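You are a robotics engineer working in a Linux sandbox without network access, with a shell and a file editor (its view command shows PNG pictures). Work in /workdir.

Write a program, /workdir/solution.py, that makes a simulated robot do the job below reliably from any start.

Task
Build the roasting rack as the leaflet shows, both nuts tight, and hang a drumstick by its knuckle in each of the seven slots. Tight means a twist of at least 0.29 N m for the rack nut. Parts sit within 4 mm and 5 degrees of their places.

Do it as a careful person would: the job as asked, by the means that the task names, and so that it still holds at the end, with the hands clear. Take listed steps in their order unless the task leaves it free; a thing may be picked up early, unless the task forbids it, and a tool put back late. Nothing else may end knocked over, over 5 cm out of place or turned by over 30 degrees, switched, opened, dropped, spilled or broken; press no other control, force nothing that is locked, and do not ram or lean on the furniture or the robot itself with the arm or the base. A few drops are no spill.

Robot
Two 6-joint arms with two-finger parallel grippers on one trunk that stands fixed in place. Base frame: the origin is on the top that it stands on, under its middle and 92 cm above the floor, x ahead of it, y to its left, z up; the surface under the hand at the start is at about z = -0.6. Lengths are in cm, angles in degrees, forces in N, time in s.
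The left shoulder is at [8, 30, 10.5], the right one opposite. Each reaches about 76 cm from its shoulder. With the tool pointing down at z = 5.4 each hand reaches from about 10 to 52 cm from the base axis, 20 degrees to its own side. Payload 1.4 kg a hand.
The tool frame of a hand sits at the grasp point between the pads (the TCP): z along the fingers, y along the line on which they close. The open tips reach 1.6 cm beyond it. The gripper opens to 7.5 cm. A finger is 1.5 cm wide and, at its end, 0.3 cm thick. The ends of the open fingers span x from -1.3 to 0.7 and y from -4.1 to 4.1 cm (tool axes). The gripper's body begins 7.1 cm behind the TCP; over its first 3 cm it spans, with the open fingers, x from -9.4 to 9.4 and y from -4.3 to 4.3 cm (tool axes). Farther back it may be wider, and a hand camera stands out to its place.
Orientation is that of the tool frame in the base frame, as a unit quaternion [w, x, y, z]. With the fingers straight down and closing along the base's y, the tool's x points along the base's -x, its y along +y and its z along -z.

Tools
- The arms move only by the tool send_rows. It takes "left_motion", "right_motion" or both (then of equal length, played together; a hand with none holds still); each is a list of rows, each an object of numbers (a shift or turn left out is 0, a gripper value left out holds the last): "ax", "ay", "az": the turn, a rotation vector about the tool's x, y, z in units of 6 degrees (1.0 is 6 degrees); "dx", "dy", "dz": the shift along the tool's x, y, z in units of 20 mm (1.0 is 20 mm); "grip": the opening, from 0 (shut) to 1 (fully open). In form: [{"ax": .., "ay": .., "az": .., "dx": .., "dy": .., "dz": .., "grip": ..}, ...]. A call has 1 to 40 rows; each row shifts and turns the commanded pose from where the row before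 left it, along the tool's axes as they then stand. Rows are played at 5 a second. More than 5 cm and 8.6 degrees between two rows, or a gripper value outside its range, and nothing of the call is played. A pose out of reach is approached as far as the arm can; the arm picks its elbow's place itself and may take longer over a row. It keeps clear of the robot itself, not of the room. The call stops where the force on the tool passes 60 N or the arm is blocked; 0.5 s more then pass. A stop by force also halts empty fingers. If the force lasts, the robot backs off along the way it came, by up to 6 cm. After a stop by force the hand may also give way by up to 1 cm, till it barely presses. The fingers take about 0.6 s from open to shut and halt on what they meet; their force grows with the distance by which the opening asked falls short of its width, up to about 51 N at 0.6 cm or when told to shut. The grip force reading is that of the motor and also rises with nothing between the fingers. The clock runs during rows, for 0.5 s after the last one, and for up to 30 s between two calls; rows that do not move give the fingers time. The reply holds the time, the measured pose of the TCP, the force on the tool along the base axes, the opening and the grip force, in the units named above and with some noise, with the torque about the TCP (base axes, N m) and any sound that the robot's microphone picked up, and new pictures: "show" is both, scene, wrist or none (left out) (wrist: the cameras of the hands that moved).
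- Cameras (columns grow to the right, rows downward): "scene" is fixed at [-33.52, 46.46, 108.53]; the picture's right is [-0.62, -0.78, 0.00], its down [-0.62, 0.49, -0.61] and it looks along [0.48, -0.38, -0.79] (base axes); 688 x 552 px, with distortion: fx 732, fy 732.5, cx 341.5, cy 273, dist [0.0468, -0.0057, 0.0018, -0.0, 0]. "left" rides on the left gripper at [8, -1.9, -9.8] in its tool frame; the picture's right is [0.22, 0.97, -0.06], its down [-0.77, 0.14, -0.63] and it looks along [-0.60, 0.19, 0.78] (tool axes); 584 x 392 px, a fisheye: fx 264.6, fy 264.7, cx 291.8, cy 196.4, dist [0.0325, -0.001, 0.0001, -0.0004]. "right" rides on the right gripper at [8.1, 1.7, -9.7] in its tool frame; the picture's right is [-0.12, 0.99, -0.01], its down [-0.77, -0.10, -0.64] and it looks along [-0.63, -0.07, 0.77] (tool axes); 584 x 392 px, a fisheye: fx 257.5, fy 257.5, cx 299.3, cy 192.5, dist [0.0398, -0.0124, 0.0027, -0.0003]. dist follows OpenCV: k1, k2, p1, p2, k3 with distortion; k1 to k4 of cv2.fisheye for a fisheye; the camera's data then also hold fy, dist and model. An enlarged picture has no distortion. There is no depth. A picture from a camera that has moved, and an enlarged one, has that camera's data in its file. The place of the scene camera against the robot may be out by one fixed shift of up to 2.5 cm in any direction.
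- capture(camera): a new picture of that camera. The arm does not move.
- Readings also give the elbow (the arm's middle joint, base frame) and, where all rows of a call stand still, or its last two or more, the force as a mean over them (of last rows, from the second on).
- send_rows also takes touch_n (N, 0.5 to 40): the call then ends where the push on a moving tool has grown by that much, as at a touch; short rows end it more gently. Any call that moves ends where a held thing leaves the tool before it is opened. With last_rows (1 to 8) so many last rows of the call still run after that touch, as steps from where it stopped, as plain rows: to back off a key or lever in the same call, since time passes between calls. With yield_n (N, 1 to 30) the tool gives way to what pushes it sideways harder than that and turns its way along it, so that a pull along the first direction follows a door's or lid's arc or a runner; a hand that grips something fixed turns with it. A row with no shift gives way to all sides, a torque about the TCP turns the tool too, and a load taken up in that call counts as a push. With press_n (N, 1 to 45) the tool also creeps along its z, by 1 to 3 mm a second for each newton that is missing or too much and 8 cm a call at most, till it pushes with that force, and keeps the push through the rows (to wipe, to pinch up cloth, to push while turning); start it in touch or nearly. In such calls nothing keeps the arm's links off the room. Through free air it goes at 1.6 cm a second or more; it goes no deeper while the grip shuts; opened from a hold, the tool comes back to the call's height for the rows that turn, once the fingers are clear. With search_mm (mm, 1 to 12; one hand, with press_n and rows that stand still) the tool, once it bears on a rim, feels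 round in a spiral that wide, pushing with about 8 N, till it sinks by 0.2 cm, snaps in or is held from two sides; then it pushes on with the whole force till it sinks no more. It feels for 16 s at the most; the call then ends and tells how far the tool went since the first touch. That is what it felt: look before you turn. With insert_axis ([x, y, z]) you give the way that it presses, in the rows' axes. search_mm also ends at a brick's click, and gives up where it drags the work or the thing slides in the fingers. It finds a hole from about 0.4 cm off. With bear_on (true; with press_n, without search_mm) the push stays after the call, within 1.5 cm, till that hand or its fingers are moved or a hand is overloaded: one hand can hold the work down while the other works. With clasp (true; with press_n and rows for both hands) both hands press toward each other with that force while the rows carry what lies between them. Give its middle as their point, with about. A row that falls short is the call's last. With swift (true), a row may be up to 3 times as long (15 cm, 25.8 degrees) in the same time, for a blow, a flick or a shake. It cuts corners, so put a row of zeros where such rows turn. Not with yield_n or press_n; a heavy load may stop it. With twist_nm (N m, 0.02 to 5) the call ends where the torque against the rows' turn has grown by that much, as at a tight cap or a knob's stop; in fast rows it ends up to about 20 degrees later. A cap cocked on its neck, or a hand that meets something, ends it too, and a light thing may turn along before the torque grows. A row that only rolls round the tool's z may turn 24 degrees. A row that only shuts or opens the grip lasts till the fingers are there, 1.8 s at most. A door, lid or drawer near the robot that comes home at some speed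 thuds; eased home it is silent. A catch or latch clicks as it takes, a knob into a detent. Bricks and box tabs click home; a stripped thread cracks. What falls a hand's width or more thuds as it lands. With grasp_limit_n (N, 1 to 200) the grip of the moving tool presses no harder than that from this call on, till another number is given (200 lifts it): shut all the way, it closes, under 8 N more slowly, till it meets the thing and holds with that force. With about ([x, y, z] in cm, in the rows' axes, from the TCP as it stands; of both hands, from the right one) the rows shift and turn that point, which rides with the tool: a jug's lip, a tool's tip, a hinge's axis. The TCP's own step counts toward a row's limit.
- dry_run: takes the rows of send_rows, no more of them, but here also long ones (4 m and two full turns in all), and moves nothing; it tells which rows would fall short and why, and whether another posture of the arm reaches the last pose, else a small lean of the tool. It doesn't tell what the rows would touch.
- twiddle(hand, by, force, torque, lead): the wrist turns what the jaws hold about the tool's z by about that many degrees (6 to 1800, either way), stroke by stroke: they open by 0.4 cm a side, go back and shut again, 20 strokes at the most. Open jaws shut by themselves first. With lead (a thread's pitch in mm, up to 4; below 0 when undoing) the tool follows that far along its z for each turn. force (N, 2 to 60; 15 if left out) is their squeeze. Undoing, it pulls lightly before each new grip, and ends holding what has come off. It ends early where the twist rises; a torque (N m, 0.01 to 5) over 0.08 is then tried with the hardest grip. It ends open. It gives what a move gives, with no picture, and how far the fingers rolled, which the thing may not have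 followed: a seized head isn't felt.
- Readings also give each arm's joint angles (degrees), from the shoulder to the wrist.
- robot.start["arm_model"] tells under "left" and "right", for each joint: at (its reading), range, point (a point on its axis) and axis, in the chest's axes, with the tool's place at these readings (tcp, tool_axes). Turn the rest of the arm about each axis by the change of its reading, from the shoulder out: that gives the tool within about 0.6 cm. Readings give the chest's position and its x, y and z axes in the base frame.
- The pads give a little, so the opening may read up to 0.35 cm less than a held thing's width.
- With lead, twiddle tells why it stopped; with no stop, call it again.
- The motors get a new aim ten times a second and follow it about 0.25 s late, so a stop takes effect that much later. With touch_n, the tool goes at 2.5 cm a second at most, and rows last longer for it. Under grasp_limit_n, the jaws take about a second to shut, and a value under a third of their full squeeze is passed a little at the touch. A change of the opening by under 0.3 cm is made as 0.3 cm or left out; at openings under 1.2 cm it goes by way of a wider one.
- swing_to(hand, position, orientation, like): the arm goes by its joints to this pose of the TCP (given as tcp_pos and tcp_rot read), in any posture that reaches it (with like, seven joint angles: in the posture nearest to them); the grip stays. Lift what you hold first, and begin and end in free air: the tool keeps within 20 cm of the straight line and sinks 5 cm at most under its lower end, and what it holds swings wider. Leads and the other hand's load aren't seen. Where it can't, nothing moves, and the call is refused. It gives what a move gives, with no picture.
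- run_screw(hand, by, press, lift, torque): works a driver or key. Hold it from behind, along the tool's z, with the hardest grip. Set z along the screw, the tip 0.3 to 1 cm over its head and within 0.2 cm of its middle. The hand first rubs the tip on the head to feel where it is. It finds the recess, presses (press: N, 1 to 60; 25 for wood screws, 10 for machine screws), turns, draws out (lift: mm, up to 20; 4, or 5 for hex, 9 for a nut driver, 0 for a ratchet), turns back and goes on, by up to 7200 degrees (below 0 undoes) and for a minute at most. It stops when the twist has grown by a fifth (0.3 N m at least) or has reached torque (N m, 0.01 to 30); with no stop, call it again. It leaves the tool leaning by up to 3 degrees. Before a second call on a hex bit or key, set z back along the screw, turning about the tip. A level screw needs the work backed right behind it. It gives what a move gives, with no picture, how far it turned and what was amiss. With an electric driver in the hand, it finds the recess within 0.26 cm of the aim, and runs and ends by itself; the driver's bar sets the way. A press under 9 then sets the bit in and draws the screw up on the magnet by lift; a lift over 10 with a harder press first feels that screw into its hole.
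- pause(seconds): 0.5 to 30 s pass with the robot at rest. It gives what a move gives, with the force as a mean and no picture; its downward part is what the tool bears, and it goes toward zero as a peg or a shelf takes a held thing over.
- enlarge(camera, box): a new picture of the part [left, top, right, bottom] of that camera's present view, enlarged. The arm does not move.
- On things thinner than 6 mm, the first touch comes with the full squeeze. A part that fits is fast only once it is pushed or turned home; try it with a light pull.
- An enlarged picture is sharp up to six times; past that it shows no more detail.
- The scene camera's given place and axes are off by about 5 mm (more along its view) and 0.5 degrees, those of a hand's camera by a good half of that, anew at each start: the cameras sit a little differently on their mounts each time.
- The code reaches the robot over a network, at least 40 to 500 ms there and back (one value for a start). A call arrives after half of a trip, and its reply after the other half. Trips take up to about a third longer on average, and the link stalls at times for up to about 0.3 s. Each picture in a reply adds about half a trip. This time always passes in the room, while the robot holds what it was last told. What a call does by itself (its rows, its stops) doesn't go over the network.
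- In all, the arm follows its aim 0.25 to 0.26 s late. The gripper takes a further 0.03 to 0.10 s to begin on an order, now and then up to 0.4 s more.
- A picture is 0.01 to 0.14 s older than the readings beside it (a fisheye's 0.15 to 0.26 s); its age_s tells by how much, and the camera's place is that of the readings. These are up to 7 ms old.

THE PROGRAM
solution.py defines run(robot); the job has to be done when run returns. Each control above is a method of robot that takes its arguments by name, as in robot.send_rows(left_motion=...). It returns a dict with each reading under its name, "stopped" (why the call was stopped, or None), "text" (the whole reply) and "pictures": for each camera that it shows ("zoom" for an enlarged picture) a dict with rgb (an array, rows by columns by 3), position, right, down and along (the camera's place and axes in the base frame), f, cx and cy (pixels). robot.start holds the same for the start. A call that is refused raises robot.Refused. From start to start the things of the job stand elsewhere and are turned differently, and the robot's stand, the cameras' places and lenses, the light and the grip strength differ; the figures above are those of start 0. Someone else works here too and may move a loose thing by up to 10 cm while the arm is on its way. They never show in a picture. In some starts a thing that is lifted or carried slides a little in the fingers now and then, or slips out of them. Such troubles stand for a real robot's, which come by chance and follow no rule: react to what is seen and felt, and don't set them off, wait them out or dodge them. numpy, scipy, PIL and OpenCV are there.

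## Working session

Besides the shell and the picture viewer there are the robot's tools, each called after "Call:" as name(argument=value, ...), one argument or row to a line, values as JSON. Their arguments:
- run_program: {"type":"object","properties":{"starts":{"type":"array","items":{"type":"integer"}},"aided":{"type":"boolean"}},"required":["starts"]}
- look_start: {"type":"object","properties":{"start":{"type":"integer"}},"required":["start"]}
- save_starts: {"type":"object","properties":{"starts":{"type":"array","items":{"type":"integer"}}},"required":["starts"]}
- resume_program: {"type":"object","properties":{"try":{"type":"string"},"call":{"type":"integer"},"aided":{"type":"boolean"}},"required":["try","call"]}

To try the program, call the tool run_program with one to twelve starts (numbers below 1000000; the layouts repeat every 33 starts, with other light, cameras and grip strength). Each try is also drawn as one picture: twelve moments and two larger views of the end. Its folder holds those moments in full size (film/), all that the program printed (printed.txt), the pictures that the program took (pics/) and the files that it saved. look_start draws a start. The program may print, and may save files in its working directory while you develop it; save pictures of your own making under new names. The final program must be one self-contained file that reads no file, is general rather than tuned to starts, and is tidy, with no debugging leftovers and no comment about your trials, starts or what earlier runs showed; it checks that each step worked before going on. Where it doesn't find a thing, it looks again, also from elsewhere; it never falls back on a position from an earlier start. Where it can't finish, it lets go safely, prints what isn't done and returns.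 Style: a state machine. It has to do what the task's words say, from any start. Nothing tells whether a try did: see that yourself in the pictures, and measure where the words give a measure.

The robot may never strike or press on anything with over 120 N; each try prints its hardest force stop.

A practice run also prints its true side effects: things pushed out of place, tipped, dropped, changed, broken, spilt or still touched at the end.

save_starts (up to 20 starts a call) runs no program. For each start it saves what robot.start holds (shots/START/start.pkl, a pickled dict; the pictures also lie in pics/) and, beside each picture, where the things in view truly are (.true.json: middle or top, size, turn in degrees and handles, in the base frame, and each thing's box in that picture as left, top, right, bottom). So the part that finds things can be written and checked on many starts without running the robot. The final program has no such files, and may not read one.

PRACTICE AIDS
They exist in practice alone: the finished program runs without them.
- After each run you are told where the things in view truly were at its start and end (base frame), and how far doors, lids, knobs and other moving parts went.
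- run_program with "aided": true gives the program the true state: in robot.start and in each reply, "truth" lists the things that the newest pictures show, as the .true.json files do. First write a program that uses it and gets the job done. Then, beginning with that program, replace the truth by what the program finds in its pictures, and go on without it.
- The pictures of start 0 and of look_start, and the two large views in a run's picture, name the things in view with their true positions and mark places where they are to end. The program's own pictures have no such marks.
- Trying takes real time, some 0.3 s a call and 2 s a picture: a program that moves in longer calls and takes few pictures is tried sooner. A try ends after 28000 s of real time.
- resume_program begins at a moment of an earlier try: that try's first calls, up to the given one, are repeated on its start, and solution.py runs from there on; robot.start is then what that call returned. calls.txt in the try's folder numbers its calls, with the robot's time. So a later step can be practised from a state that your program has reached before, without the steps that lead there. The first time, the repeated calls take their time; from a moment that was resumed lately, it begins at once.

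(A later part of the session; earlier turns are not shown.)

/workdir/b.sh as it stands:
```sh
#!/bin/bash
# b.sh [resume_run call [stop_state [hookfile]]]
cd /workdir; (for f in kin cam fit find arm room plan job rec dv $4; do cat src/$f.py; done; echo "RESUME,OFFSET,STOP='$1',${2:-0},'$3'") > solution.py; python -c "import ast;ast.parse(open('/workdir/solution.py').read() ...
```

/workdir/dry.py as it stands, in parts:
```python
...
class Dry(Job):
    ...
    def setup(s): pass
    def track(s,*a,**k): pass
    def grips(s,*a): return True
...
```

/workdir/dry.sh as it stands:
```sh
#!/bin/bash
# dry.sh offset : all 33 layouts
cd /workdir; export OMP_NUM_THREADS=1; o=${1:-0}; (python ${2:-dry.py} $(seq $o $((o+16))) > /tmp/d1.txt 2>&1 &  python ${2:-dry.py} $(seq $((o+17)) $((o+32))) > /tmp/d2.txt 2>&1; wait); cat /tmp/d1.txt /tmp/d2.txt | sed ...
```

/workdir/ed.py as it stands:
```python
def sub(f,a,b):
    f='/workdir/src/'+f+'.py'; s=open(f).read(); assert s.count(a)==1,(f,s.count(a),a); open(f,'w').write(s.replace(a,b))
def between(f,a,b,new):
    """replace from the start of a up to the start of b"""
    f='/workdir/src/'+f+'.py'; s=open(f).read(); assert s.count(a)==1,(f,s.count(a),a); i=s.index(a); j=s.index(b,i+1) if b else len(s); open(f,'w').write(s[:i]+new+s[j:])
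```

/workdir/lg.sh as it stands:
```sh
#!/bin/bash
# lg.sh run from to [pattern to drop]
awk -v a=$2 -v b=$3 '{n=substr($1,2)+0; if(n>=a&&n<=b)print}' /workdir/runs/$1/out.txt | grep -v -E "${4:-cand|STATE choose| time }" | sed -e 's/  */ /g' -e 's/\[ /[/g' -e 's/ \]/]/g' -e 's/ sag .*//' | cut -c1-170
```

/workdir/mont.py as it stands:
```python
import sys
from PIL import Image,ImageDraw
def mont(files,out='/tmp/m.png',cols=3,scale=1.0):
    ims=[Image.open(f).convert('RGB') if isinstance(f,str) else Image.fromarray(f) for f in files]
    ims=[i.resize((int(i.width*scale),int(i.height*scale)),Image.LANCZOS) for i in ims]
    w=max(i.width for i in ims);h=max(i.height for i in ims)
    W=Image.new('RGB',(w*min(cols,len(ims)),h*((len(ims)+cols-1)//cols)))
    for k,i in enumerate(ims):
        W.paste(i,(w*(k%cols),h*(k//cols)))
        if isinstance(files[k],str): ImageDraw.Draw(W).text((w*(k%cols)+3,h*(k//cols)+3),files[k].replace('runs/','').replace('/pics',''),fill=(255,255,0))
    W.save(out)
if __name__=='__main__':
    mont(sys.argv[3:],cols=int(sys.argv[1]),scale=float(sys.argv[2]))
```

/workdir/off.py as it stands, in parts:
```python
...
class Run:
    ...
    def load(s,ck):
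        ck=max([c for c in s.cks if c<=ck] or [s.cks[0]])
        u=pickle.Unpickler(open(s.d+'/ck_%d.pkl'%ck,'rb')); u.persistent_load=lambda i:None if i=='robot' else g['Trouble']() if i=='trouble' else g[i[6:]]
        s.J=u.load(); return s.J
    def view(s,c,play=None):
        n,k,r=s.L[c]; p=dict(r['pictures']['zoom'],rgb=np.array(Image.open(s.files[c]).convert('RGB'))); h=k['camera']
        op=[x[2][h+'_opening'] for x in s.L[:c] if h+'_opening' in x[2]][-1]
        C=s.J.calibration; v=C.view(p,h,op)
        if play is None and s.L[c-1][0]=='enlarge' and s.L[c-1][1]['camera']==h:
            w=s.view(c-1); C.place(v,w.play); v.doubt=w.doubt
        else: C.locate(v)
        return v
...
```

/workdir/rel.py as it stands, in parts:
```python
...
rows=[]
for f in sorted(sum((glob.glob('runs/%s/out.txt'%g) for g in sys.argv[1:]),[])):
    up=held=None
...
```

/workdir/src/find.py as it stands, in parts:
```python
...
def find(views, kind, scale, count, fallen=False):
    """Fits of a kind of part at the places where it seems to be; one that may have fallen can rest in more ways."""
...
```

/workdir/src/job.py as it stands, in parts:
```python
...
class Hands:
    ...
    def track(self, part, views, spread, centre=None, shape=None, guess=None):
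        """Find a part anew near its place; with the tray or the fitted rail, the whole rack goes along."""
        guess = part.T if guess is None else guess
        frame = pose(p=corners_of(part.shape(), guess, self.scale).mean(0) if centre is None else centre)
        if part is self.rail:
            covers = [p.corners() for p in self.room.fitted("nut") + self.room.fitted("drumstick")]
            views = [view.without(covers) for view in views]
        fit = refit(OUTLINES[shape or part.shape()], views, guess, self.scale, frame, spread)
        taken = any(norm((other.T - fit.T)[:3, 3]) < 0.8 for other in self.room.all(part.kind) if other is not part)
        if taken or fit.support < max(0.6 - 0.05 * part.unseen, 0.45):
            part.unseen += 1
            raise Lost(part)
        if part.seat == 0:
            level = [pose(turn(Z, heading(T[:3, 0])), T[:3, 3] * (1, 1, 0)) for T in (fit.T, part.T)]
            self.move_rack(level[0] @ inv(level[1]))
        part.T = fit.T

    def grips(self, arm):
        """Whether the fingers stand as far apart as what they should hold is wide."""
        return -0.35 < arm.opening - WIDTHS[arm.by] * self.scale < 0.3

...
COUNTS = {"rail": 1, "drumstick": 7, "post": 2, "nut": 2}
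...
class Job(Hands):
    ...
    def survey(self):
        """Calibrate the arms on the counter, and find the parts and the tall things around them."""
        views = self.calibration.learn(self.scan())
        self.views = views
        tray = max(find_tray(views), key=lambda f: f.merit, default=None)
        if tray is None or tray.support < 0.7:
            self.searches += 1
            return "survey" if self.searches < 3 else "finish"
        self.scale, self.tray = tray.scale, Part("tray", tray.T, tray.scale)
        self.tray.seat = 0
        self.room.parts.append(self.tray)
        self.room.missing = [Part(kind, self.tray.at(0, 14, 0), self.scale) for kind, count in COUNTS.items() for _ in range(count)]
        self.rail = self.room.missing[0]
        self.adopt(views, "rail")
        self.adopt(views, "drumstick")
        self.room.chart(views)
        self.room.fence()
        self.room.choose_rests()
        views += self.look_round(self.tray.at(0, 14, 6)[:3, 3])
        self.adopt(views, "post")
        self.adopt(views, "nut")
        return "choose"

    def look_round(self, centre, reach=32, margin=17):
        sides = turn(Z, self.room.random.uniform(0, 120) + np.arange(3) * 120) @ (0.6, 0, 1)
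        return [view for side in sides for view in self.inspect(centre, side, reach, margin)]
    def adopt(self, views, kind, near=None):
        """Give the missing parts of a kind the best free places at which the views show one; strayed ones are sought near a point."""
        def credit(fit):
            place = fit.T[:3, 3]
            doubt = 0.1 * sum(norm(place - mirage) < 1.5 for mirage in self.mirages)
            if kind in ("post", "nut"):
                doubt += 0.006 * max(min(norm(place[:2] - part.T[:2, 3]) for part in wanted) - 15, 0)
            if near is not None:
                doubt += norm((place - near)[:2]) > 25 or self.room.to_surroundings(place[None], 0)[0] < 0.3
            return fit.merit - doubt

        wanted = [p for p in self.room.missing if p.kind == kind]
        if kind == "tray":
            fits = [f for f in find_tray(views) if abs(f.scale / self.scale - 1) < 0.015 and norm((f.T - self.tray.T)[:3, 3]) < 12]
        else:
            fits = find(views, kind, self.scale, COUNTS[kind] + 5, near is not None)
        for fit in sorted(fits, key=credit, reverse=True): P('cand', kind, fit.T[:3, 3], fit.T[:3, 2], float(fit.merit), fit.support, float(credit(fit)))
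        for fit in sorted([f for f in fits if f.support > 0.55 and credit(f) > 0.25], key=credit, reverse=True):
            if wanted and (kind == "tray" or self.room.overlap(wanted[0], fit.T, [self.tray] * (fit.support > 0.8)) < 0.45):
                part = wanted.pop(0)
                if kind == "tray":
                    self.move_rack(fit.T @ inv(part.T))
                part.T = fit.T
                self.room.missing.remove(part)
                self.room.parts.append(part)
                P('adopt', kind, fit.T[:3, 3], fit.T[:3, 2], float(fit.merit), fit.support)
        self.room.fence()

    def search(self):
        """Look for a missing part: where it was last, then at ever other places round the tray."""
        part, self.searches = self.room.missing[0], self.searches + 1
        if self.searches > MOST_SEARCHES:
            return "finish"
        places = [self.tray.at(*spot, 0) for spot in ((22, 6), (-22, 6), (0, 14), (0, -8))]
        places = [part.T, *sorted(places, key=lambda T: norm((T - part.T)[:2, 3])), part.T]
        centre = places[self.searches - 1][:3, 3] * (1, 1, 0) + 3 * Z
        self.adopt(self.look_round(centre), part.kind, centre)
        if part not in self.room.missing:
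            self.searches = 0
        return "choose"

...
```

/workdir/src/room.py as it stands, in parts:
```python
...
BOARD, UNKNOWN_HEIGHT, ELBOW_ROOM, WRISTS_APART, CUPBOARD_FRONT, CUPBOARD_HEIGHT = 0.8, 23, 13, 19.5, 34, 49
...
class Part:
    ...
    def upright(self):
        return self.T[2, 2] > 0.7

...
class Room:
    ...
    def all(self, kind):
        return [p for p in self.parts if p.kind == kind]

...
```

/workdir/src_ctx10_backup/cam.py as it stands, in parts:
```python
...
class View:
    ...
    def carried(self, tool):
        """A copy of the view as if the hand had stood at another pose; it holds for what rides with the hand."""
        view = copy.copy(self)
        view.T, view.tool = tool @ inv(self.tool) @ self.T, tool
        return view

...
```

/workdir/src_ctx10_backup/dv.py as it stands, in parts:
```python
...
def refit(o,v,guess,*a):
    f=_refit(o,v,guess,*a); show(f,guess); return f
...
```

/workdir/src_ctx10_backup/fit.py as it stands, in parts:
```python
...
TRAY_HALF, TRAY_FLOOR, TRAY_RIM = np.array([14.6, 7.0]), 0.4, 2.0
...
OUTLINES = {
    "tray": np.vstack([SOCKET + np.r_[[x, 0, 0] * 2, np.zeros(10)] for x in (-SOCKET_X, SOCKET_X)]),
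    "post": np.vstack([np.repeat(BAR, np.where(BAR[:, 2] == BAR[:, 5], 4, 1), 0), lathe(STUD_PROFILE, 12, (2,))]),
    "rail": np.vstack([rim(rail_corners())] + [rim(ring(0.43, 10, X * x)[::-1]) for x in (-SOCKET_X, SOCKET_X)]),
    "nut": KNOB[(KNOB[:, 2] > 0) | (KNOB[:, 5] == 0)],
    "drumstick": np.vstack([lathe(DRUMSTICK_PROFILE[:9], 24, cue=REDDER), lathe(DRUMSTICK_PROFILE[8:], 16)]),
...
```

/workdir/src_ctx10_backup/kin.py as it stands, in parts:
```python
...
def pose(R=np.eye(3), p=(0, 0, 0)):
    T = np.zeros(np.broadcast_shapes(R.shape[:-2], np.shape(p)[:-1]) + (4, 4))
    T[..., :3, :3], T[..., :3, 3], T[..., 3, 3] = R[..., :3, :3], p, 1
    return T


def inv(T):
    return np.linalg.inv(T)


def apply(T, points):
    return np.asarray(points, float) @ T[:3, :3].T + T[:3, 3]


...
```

```bash
cd /workdir && ./lg.sh 035_start98 40 66 | cut -c1-110;  ./lg.sh 035_start98 143 200 | cut -c1-130 | head -36;  ./lg.sh 035_start98 325 365 | cut -c1-130
```

```text
[49] adopt rail [44.66 -34.26 2.24] [-0.03 -0. 1.] 0.54 0.88
[49] adopt drumstick [23.17 -11.14 2.19] [-0.04 -1. -0.08] 0.54 0.91
[49] adopt drumstick [29.21 -11.4 2.18] [-0.05 -0.99 -0.09] 0.54 0.89
[49] adopt drumstick [34.32 -9.33 2.24] [-0.54 -0.84 -0.08] 0.53 0.89
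[49] adopt drumstick [34.2 -62.59 2.03] [0.05 -0.99 -0.12] 0.34 0.67
[49] adopt drumstick [41.51 -62.25 1.93] [0.06 -0.99 -0.13] 0.30 0.57
[56] adopt post [35.95 -22.23 0.62] [0. 0. 1.] 0.40 0.70
[56] adopt post [37.15 -46.45 0.37] [-0. -0. 1.] 0.36 0.59
[56] adopt nut [36.42 -29.44 0.61] [-0. 0. 1.] 0.60 0.95
[56] adopt nut [36.07 -33.58 0.65] [-0. 0. 1.] 0.60 0.91
[56] STATE search
[65] STATE search
[143] fit5 standing post [21.69 -44.94 0.26] d [0.04 -0.08 -0.16] [-0.26 0.05 0.18] sup 0.89 0.46 96 -
[143] STATE stand_post
[143] fetch post [37.15 -46.45 0.37] right 0.97 z [0.34 0.01 -0.94]
[147] fit6 standing post [37.39 -46.21 0.39] d [0.24 0.25 0.02] [-0.04 0. -3.41] sup 0.83 0.44 96 L
[150] miss [-0.04 -0.04 -0.] [1.3 -0.9 -0.6]
[151] open -0.08 60.60
[158] fit7 post [24.07 -19.45 5.71] d [0.08 -0.04 -0.02] [-0.26 1.23 -0.11] sup 0.85 0.56 185 LLLL
[158] fit8 tray [22.91 -32.35 -0.] d [-0.1 -0.14 -0.] [0. -0. -0.1] sup 0.82 0.56 112 LLLL
[165] fit9 tray [22.91 -32.33 -0.] d [-0.02 0.03 -0.] [0. -0. 0.09] sup 0.82 0.53 40 LL
[165] above [-0.07 0.05 0.4]
[167] below [-0.29 -0.11 -0.39] [-0.2 -0.8 3.1]
[168] circled [-0.28 -0.13 -0.39] [1.7 0.3 5.1]
[169] circled [-0.29 -0.13 -0.38] [0.5 -1.7 4.9]
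[170] circled [-0.33 -0.1 -0.38] [1. 0.3 3.5]
[174] peck [0.2 -0.15 0.] [0.18 -0.12 0.38]
[176] below [0.08 -0.34 -0.41] [0.6 0.8 4.2]
[177] circled [0.1 -0.32 -0.41] [1.8 0. 3.5]
[181] peck [-0.2 0.15 0.] [-0.14 0.08 0.44]
[183] below [-0.4 -0.03 -0.38] [0.3 1.3 4.6]
[184] circled [-0.47 0.01 -0.39] [1.4 -0.6 6.8]
[188] peck [0.23 0.1 0.] [0.2 0.16 0.37]
[190] below [-0.05 -0.17 -0.4] [0.3 0.5 4.8]
[191] circled [-0.06 -0.11 -0.39] [2.3 -0.7 5.9]
[193] peck [-0.23 -0.1 0.] [-0.2 -0.08 0.45]
[195] below [-0.46 -0.37 -0.39] [-0.1 -0.9 3.9]
[196] circled [-0.49 -0.35 -0.4] [2.2 -0.2 3.7]
[199] peck [0.02 0.25 0.] [0.02 0.24 0.44]
[325] TROUBLE stand_post the post does not go in
[325] STATE recover
[327] STATE stand_post
[333] fit16 post [24.17 -19.48 5.81] d [0.1 -0.03 -0.01] [-0.09 1.73 -0.] sup 0.87 0.59 184 LLLL
[333] fit17 tray [22.91 -32.32 -0.01] d [0.03 0. -0.] [0. -0. -0.11] sup 0.83 0.55 121 LLLL
[337] fit18 tray [22.91 -32.31 -0.01] d [-0.02 0.01 -0.] [0. -0. 0.09] sup 0.79 0.53 39 LL
[337] above [0.04 -0.04 0.31]
[339] below [-0.1 -0.16 -0.26] [-0.5 -0.7 2.9]
[340] circled [-0.11 -0.13 -0.27] [2. 0.5 5.2]
[341] circled [-0.12 -0.13 -0.28] [1.4 0. 3.4]
[342] circled [-0.14 -0.14 -0.28] [2.8 1.5 5.4]
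[346] peck [0.05 -0.24 0.] [0.06 -0.15 0.42]
[348] below [-0.2 -0.38 -0.29] [-0.2 -0.2 4.1]
[349] circled [-0.24 -0.33 -0.3] [1. -0.3 5.1]
[350] peck [-0.05 0.24 0.] [-0.05 0.21 0.44]
[352] below [-0.18 0.1 -0.28] [0.6 0.5 6.2]
[353] circled [-0.15 0.12 -0.29] [1.7 0.8 4.5]
[356] peck [0.24 -0.08 0.] [0.27 -0.06 0.45]
[358] below [0.22 -0.23 -0.51] [0.9 1.1 0.9]
[359] pushed [0.28 -0.15 -1.09] [0.7 1.4 -0.7]
[360] home [0.27 -0.04 -0.27] [1.8 -0.5 8.1]
[365] fit19 standing post [24.17 -19.54 0.39] d [-0.13 0.13 -0.02] [-0.01 -0.42 -1.43] sup 0.79 0.48 96 L
[365] STATE lay_rail
[365] fetch rail [44.66 -34.26 2.24] right 0.88 z [0.52 -0.09 -0.85]
```

```bash
cd /workdir && cat > t_post.py <<'E'
from off import *
import re,sys
num=lambda s:[float(x) for x in re.findall(r'(?<![a-z\d])-?\d+\.?\d*',s)]
for d in sorted(sum((glob.glob('runs/'+a) for a in sys.argv[1:]),[])):
    R=Run(d[5:]); lines=open(d+'/out.txt').read().splitlines(); cur=None; stood=None; bel=[]
    for l in lines:
        if ' standing post ' in l and cur is None: stood=num(l)[3]
        if re.search(r'fit\d+ post ',l) and 'LLLL' in l.replace('-','L')[-5:] and cur is None: cur=num(l); bel=[]
        if ' below ' in l: bel.append(num(l)[3])
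        if 'STATE lay_rail' in l: break
        if ' home ' in l and cur:
            c=int(cur[0]); J=R.load(c); views=[R.view(k) for k in R.calls if c-6<k<=c][-4:]
            tool=views[-1].tool; guess=pose(J.tray.T[:3,:3],np.array(cur[1:4])-cur[4:7]); o=[]
            for sp in ((0.06,0.04,0.06,0.3,0.7,0.3),(0.12,0.04,0.25,0.3,0.7,0.3)):
                f=refit(OUTLINES['post'],[v.carried(tool) for v in views],guess,J.scale,tool@pose(p=.7*Z),sp,(5,1,5,1,5,1) if sp[2]<.1 else (2,1,2,1,5,1))
                o+=[np.array(num(l)[1:4])*(1,1,0)+f.T[:3,3]-cur[1:4],'%.2f'%f.merit]
            print(d[5:],'z %.2f'%stood,'rim',bel[0],len(bel),'home',np.array(num(l)[1:4]),*o,flush=True); cur=None
E
(python t_post.py '035_*' > /tmp/a.txt 2>&1 & python t_post.py '031_*' >/tmp/b.txt 2>&1; wait); cat /tmp/a.txt /tmp/b.txt | sed -e 's/  */ /g'
```

```text
035_start83 z 0.69 rim -0.54 1 home [-0.07 -0.04 -0.1 ] [-0.07 -0.05 -0.01] 0.58 [ 0.01 -0.06 -0.14] 0.59
035_start83 z 0.70 rim -0.22 3 home [-0.04 -0. -0.2 ] [-0.07 0. -0.11] 0.50 [ 0.02 -0.01 -0.3 ] 0.54
035_start84 z 0.72 rim -0.14 1 home [ 0.13 -0. -0.16] [ 0.1 0.05 -0.03] 0.53 [ 0.11 0.12 -0.15] 0.53
035_start84 z 0.71 rim -0.34 1 home [ 0.27 -0.06 -0.26] [ 0.27 -0.16 -0.04] 0.56 [ 0.29 -0.35 -0.31] 0.59
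035_start86 z 0.75 rim -0.43 1 home [ 0.06 -0.27 0.45] [-0.38 0.06 -1.47] 0.19 [-0.41 0.19 -1.22] 0.20
035_start86 z 0.72 rim -0.09 2 home [ 0.06 -0.07 -0.09] [ 0.03 -0.05 -0.03] 0.41 [ 0.22 -0.06 -0.32] 0.43
035_start90 z 0.83 rim 0.09 3 home [-0.02 -0.04 0.08] [ 0. -0.04 -0.04] 0.54 [ 0.21 -0.01 -0.38] 0.56
035_start90 z 0.68 rim -0.42 1 home [ 0.01 0.02 -0.15] [0.01 0.06 0. ] 0.66 [ 0.06 0.07 -0.08] 0.66
035_start95 z 0.74 rim -0.44 1 home [-0.01 0.02 -0.15] [-0. 0. -0.04] 0.61 [ 0.03 -0.11 -0.24] 0.63
035_start95 z 0.72 rim -0.4 1 home [-0.32 -0. -0.05] [-0.29 0.03 -0.04] 0.47 [-0.11 0.02 -0.32] 0.48
035_start97 z 0.75 rim -0.43 1 home [-0.53 -0.09 -0.1 ] [-0.23 -0.08 -0.59] 0.57 [-0.22 -0.07 -0.59] 0.54
035_start97 z 0.60 rim -0.25 6 home [ 0.12 -0.04 -0.27] [ 0.05 0.03 -0. ] 0.59 [ 0.14 0.03 -0.17] 0.59
035_start98 z 0.65 rim -0.26 1 home [ 0.16 -0.1 -0.26] [ 0.15 -0.09 -0.01] 0.42 [ 0.39 -0.14 -0.43] 0.46
035_start98 z 0.39 rim -0.39 25 home [ 0.27 -0.04 -0.27] [ 0.26 -0.03 0.04] 0.62 [ 0.16 -0. 0.22] 0.63
035_start99 z 0.78 rim -0.5 1 home [ 0.09 -0.02 -0.01] [ 0.06 -0.13 -0.04] 0.56 [ 0.11 -0.33 -0.38] 0.61
035_start99 z 0.58 rim -0.28 2 home [ 0.11 -0.07 -0.27] [ 0.15 -0.03 -0.04] 0.48 [ 0.35 -0.05 -0.39] 0.50
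031_start66 z 0.72 rim -0.54 1 home [-0.03 -0.08 -0.11] [ 0.01 -0.19 -0.04] 0.53 [ 0.05 -0.36 -0.31] 0.57
031_start66 z 0.69 rim -0.1 2 home [-0.02 -0.07 -0.11] [-0.06 -0.07 -0.02] 0.37 [ 0.11 -0.1 -0.28] 0.39
031_start74 z 0.71 rim -0.58 1 home [ 0.05 -0.1 -0.2 ] [ 0.16 -0.06 -0.03] 0.49 [ 0.26 -0.1 -0.22] 0.50
031_start74 z 0.67 rim -0.42 1 home [ 0.09 -0.05 -0.27] [ 0.02 0. -0.05] 0.51 [ 0.07 0.14 -0.29] 0.54
031_start75 z 0.81 rim -0.36 1 home [-0.04 -0.16 -0.07] [-0.05 -0.16 -0.05] 0.52 [ 0.06 -0.41 -0.48] 0.54
031_start75 z 0.74 rim -0.62 1 home [ 0.03 -0.07 -0.12] [ 0.08 -0.04 -0.01] 0.44 [ 0.15 -0.04 -0.15] 0.43
031_start78 z 0.71 rim -0.19 1 home [ 0.1 0. -0.1] [ 0.1 0.05 -0.02] 0.65 [ 0.13 0.14 -0.17] 0.66
031_start78 z 0.66 rim -0.34 1 home [ 0.09 0.04 -0.18] [ 0.11 -0. -0.03] 0.56 [ 0.11 -0.01 -0.04] 0.56
031_start81 z 0.68 rim -0.44 1 home [ 0.12 -0.04 -0.19] [ 0.1 -0.03 -0.03] 0.48 [ 0.12 0.1 -0.23] 0.49
031_start81 z 0.68 rim -0.37 1 home [ 0.19 -1.13 0.17] [ 0.15 -1.15 -0.11] 0.60 [ 0.17 -1.38 -0.29] 0.64
031_start82 z 0.80 rim -0.55 1 home [ 0.13 -0.04 -0.12] [ 0.13 -0.02 -0.04] 0.53 [ 0.16 0.09 -0.23] 0.55
031_start82 z 0.83 rim -0.19 1 home [ 0.17 -0.54 -0.27] [ 0.13 -0.41 0.12] 0.52 [ 0.12 -0.3 0.21] 0.52
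031_start83 z 0.71 rim -0.5 1 home [-0.06 -0.03 -0.05] [-0.11 -0.02 -0.01] 0.61 [-0.01 -0.02 -0.17] 0.61
031_start83 z 0.70 rim -0.67 1 home [ 0.01 -0.06 -0.14] [ 0.02 -0.09 -0.09] 0.48 [ 0.07 -0.09 -0.22] 0.50
031_start89 z 0.83 rim -0.74 1 home [ 0.05 0.01 -0.15] [ 0.14 -0.06 -0.05] 0.59 [ 0.29 -0.05 -0.31] 0.61
031_start89 z 0.79 rim -0.47 1 home [ 0.05 -0.04 -0.11] [ 0.04 -0.07 -0.06] 0.53 [ 0.11 -0.34 -0.55] 0.59
031_start91 z 0.68 rim -0.66 1 home [ 0.17 -0.06 -0.12] [ 0.2 -0.07 -0.05] 0.64 [ 0.2 -0.16 -0.19] 0.65
031_start91 z 0.69 rim -0.52 1 home [ 0.18 -0.05 -0.09] [ 0.18 -0.08 -0.02] 0.62 [ 0.21 0.01 -0.17] 0.63
031_start98 z 0.61 rim -0.26 2 home [ 0.12 -0.09 -0.26] [ 0.11 -0.07 -0.01] 0.42 [ 0.34 -0.13 -0.41] 0.45
```

```bash
cd /workdir && python - <<'E'
import json,glob,numpy as np
for n in range(33):
    th={}
    for f in glob.glob(f'/workdir/shots/{n}/pics/*.true.json'):
        for t in json.load(open(f))['things']: th[t['name'],tuple(t['centre'])]=t
    tr=next(t for t in th.values() if t['name']=='drip tray'); k=tr['size'][0]/29.2; z0=tr['foot_top_z'][0]
    print(n,'%.2f'%k,[round(t['foot_top_z'][0]-z0,1) for t in th.values() if t['name']=='rack post'],[round((t['foot_top_z'][1]-t['foot_top_z'][0])/k,2) for t in th.values() if t['name']=='rack post'][:1],[round(t['foot_top_z'][0]-z0,1) for t in th.values() if t['name']=='rack nut'],end=' | ')
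E
```

```text
0 0.97 [0.7, 0.7] [15.17] [0.7, 0.7] | 1 0.93 [0.7, 0.7] [15.14] [0.7, 0.0] | 2 0.97 [0.7, 0.7] [15.12] [0.7, 0.7] | 3 1.08 [0.9, 0.9] [15.06] [0.9, 0.9] | 4 0.97 [0.8, 0.8] [15.11] [0.8, 0.8] | 5 0.96 [0.7, 0.7] [15.12] [0.7, 0.7] | 6 0.95 [0.8, 0.8] [15.07] [0.8, 0.8] | 7 1.06 [0.9, 0.9] [15.07] [0.9, 0.9] | 8 0.99 [0.8, 0.8] [15.16] [0.8, 0.8] | 9 1.04 [0.8, 0.8] [15.13] [0.8, 0.8] | 10 0.92 [0.7, 0.7] [15.09] [0.7, 0.7] | 11 1.03 [0.9, 0.9] [15.09] [0.9, 0.9] | 12 0.95 [0.8, 0.8] [15.02] [0.8, 0.8] | 13 0.98 [0.7, 0.7] [15.16] [0.7, 0.7] | 14 0.98 [0.8, 0.8] [15.11] [0.8, 0.8] | 15 1.05 [0.8, 0.8] [15.12] [0.8, 0.8] | 16 1.08 [0.8, 0.8] [15.16] [0.8, 0.8] | 17 0.96 [0.8, 0.8] [15.07] [0.8, 0.8] | 18 1.01 [0.9, 0.9] [15.05] [0.9, 0.9] | 19 0.95 [0.8, 0.8] [15.13] [0.8, 0.8] | 20 0.99 [0.7, 0.7] [15.21] [0.7, 0.7] | 21 0.99 [0.8, 0.8] [15.05] [0.8, 0.8] | 22 0.98 [0.8, 0.8] [15.06] [0.8, 0.8] | 23 1.07 [0.8, 0.8] [15.11] [0.8, 0.8] | 24 0.99 [0.7, 0.7] [15.21] [0.7, 0.7] | 25 0.95 [0.8, 0.8] [15.13] [0.8, 0.8] | 26 0.95 [0.7, 0.7] [15.13] [0.7, 0.7] | 27 1.06 [0.9, 0.9] [15.12] [0.9, 0.9] | 28 1.00 [0.8, 0.8] [15.15] [0.8, 0.8] | 29 0.93 [0.8, 0.8] [15.08] [0.8, 0.8] | 30 1.03 [0.9, 0.9] [15.08] [0.9, 0.9] | 31 0.97 [0.7, 0.7] [15.11] [0.7, 0.7] | 32 1.04 [0.9, 0.9] [15.08] [0.9, 0.9] | 
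```

```bash
cd /workdir && cat > /tmp/e.py <<'E'
import sys; sys.path.insert(0,'/workdir')
from ed import *
sub('job','''            fits = find(views, kind, self.scale, COUNTS[kind] + 5, near is not None)
''','''            fallen = near is not None and (kind != "drumstick" or self.searches > 2 or any(p.homes for p in wanted))
            fits = find(views, kind, self.scale, COUNTS[kind] + 5, fallen)
''')
sub('job','''                part.T = fit.T
                self.room.missing.remove(part)
''','''                part.T = fit.T
                if kind in ("post", "nut") and part.upright():
                    part.T[2, 3] = self.floor_under(part.T[:3, 3])
                self.room.missing.remove(part)
''')
sub('job','''    def search(self):
''','''    def floor_under(self, point):
        """The height of what a thing stands on: the tray, the parts' board or the counter."""
        in_tray = (abs(apply(inv(self.tray.T), point)[:2]) < TRAY_HALF * self.scale).all()
        return self.scale * (TRAY_FLOOR if in_tray else BOARD * (point[2] > 0.25))

    def search(self):
''')
sub('job','''        self.adopt(views, "nut")
        return "choose"
''','''        self.adopt(views, "nut")
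        for part in self.room.missing:
            part.T = [part, *self.room.all(part.kind)][-1].T
        return "choose"
''')
E
python /tmp/e.py; sed -i 's/^    def track(s,\*a,\*\*k): pass/    def track(s,*a,**k): pass\n    def rack_lean(s): return -0.1/' dry.py; timeout 575 ./dry.sh | cut -c1-170
```

```text
0 rL0.9 rR0.9 kR0.1 st ['190b', '160b'] up 16 [0.6 0.3 2.6 2.8 1.4 0.9] 22s 
1 rR0.9 rR0.8 rR0.9 st ['120b', '150b'] up 18 [ 0.9 -0.2 2.7 2.8 1.5 2.3] 30s 
2 pL0.5 rR0.9 rR0.9 kR0.5 st ['90b', '110b'] up 18 [ 0.9 -0.7 2.4 1.6 2. 1.2] 22s 
3 rR1.0 rL0.9 rL0.9 kL0.1 st ['130b', '150b'] up 16 [ 1.2 -0.1 2.4 5.3 1.8 1.1] 27s 
4 rL1.0 rR1.0 rL1.0 st ['190b', '180b'] up 15 [1. 0.4 2.6 1.7 1.5 4.1] 30s 
5 rR1.0 rR1.0 st ['190b', '190b'] up 16 [ 1.1 -0.1 2.6 2. 1.1 1.3] 23s 
6 rR1.0 rR1.0 st ['150b', '160b'] up 17 [ 1. -0.8 2.5 1.6 1.9 2.2] 25s 
7 rR0.9 rR0.9 kL0.4 st ['120b', '140b'] up 16 [ 1. -0.2 2.7 1.9 3.4 2.3] 25s 
8 rL0.9 rL0.9 st ['150b', '150b'] up 19 [ 0.5 -0.4 2.5 2.7 2.6 1.3] 37s 
9 pL0.5 rR1.0 rR0.9 rR0.9 kR0.6 st ['110b', '110b'] up 21 [ 1.1 -0.4 2.6 1.4 3. 1.3] 36s 
10 rL1.0 rR1.0 rR1.0 st ['180b', '180b'] up 16 [ 0.9 -0.2 2.5 3.1 3.2 3.7] 26s 
11 rR0.9 rR0.9 kR0.5 st ['100b', '150b'] up 17 [ 0.9 -0.6 2.8 0.9 3.1 2.3] 27s 
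12 rL0.9 rL0.9 kR0.3 st ['170b', '190b'] up 14 [ 0.8 -0.2 2.6 3.2 1.5 0.9] 22s 
13 rR1.0 rR1.0 rL0.9 st ['180b', '170b'] up 14 [1.1 0.4 2.7 3.8 1.9 2.2] 28s 
14 rR1.0 rR0.7 rR1.0 st ['180b', '130b'] up 16 [ 0.9 -1.2 2.7 1.9 2.4 2.7] 30s 
15 pL0.1 rR0.9 rR0.9 st ['130b', '140b'] up 18 [1. 0. 2.4 2.3 2.8 2.1] 29s 
16 pL0.1 rL0.8 rR0.7 rR0.9 kR0.0 st ['90b', '140b'] up 16 [1.2 0.2 2.4 0.8 4.2 1. ] 27s 
17 pL0.6 rR1.0 rR1.0 kR0.3 st ['150b', '120b'] up 17 [ 1.1 -0.4 2.4 2.6 2.2 2.1] 25s 
18 rR0.9 rR0.8 st ['150b', '150b'] up 16 [ 0.9 -0.1 2.5 4.1 1.3 1.2] 21s 
19 rR1.0 rR1.0 st ['180b', '150b'] up 17 [ 0.9 -0.3 2.8 3.1 2.5 3.4] 18s 
20 rR1.0 rR1.0 st ['210b', '160b'] up 16 [0.9 0.6 2.7 1.9 2.4 2.5] 23s 
21 rR1.0 rR1.0 st ['180b', '200b'] up 16 [ 0.7 -0. 2.8 2.9 1.9 3.1] 21s 
22 rR0.9 rR0.9 st ['120b', '150b'] up 15 [ 0.7 -0.5 2.4 3.6 1.9 2.2] 35s 
23 rL1.0 rR0.8 rR0.9 kL0.4 dL0.8 st ['130b', '110b'] up 16 [ 1. -0.5 2. 5.3 3.1 1. ] 33s 
24 rR1.0 rR1.0 kR0.3 kR0.2 st ['180b', '170'] up 17 [ 1. -0.4 2.7 3.1 5.4 2.9] 22s 
25 rL1.0 rR0.7 rL0.8 dR-0.0 st ['160b', '140b'] up 17 [ 0.3 -0.7 2.8 3.7 1.5 0.2] 35s 
26 rR0.9 rR0.7 rR1.0 st ['190b', '200'] up 14 [0.8 0.5 2.8 4.4 7.3 2. ] 23s 
27 rL0.9 rL0.9 st ['160b', '150b'] up 18 [ 0.9 -0.3 2.4 6.2 2.2 0.9] 24s 
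28 rR1.0 rR1.0 st ['180b', '160b'] up 15 [ 0.9 -0.1 2.6 3. 1.2 4.2] 19s 
29 rR1.0 rR1.0 kR0.4 st ['180b', '180b'] up 16 [ 0.8 -0. 2.4 2.3 2. 3.1] 24s 
30 rL1.0 rL0.9 st ['150b', '160b'] up 17 [ 1. -0.3 2.5 4.4 1.4 1.9] 23s 
31 rR0.8 rR0.6 rR1.0 st ['170b', '150'] up 17 [ 0.9 -0.6 2.6 1.3 5.4 4.3] 26s 
32 rR0.7 rR0.8 rR0.8 kR0.3 kR0.0 st ['140b', '140'] up 21 [ 1. -0.3 2.7 2.7 7.1 0.6] 42s 
```

```bash
cd /workdir && ./b.sh && tail -1 solution.py
```

```text
RESUME,OFFSET,STOP='',0,''
```

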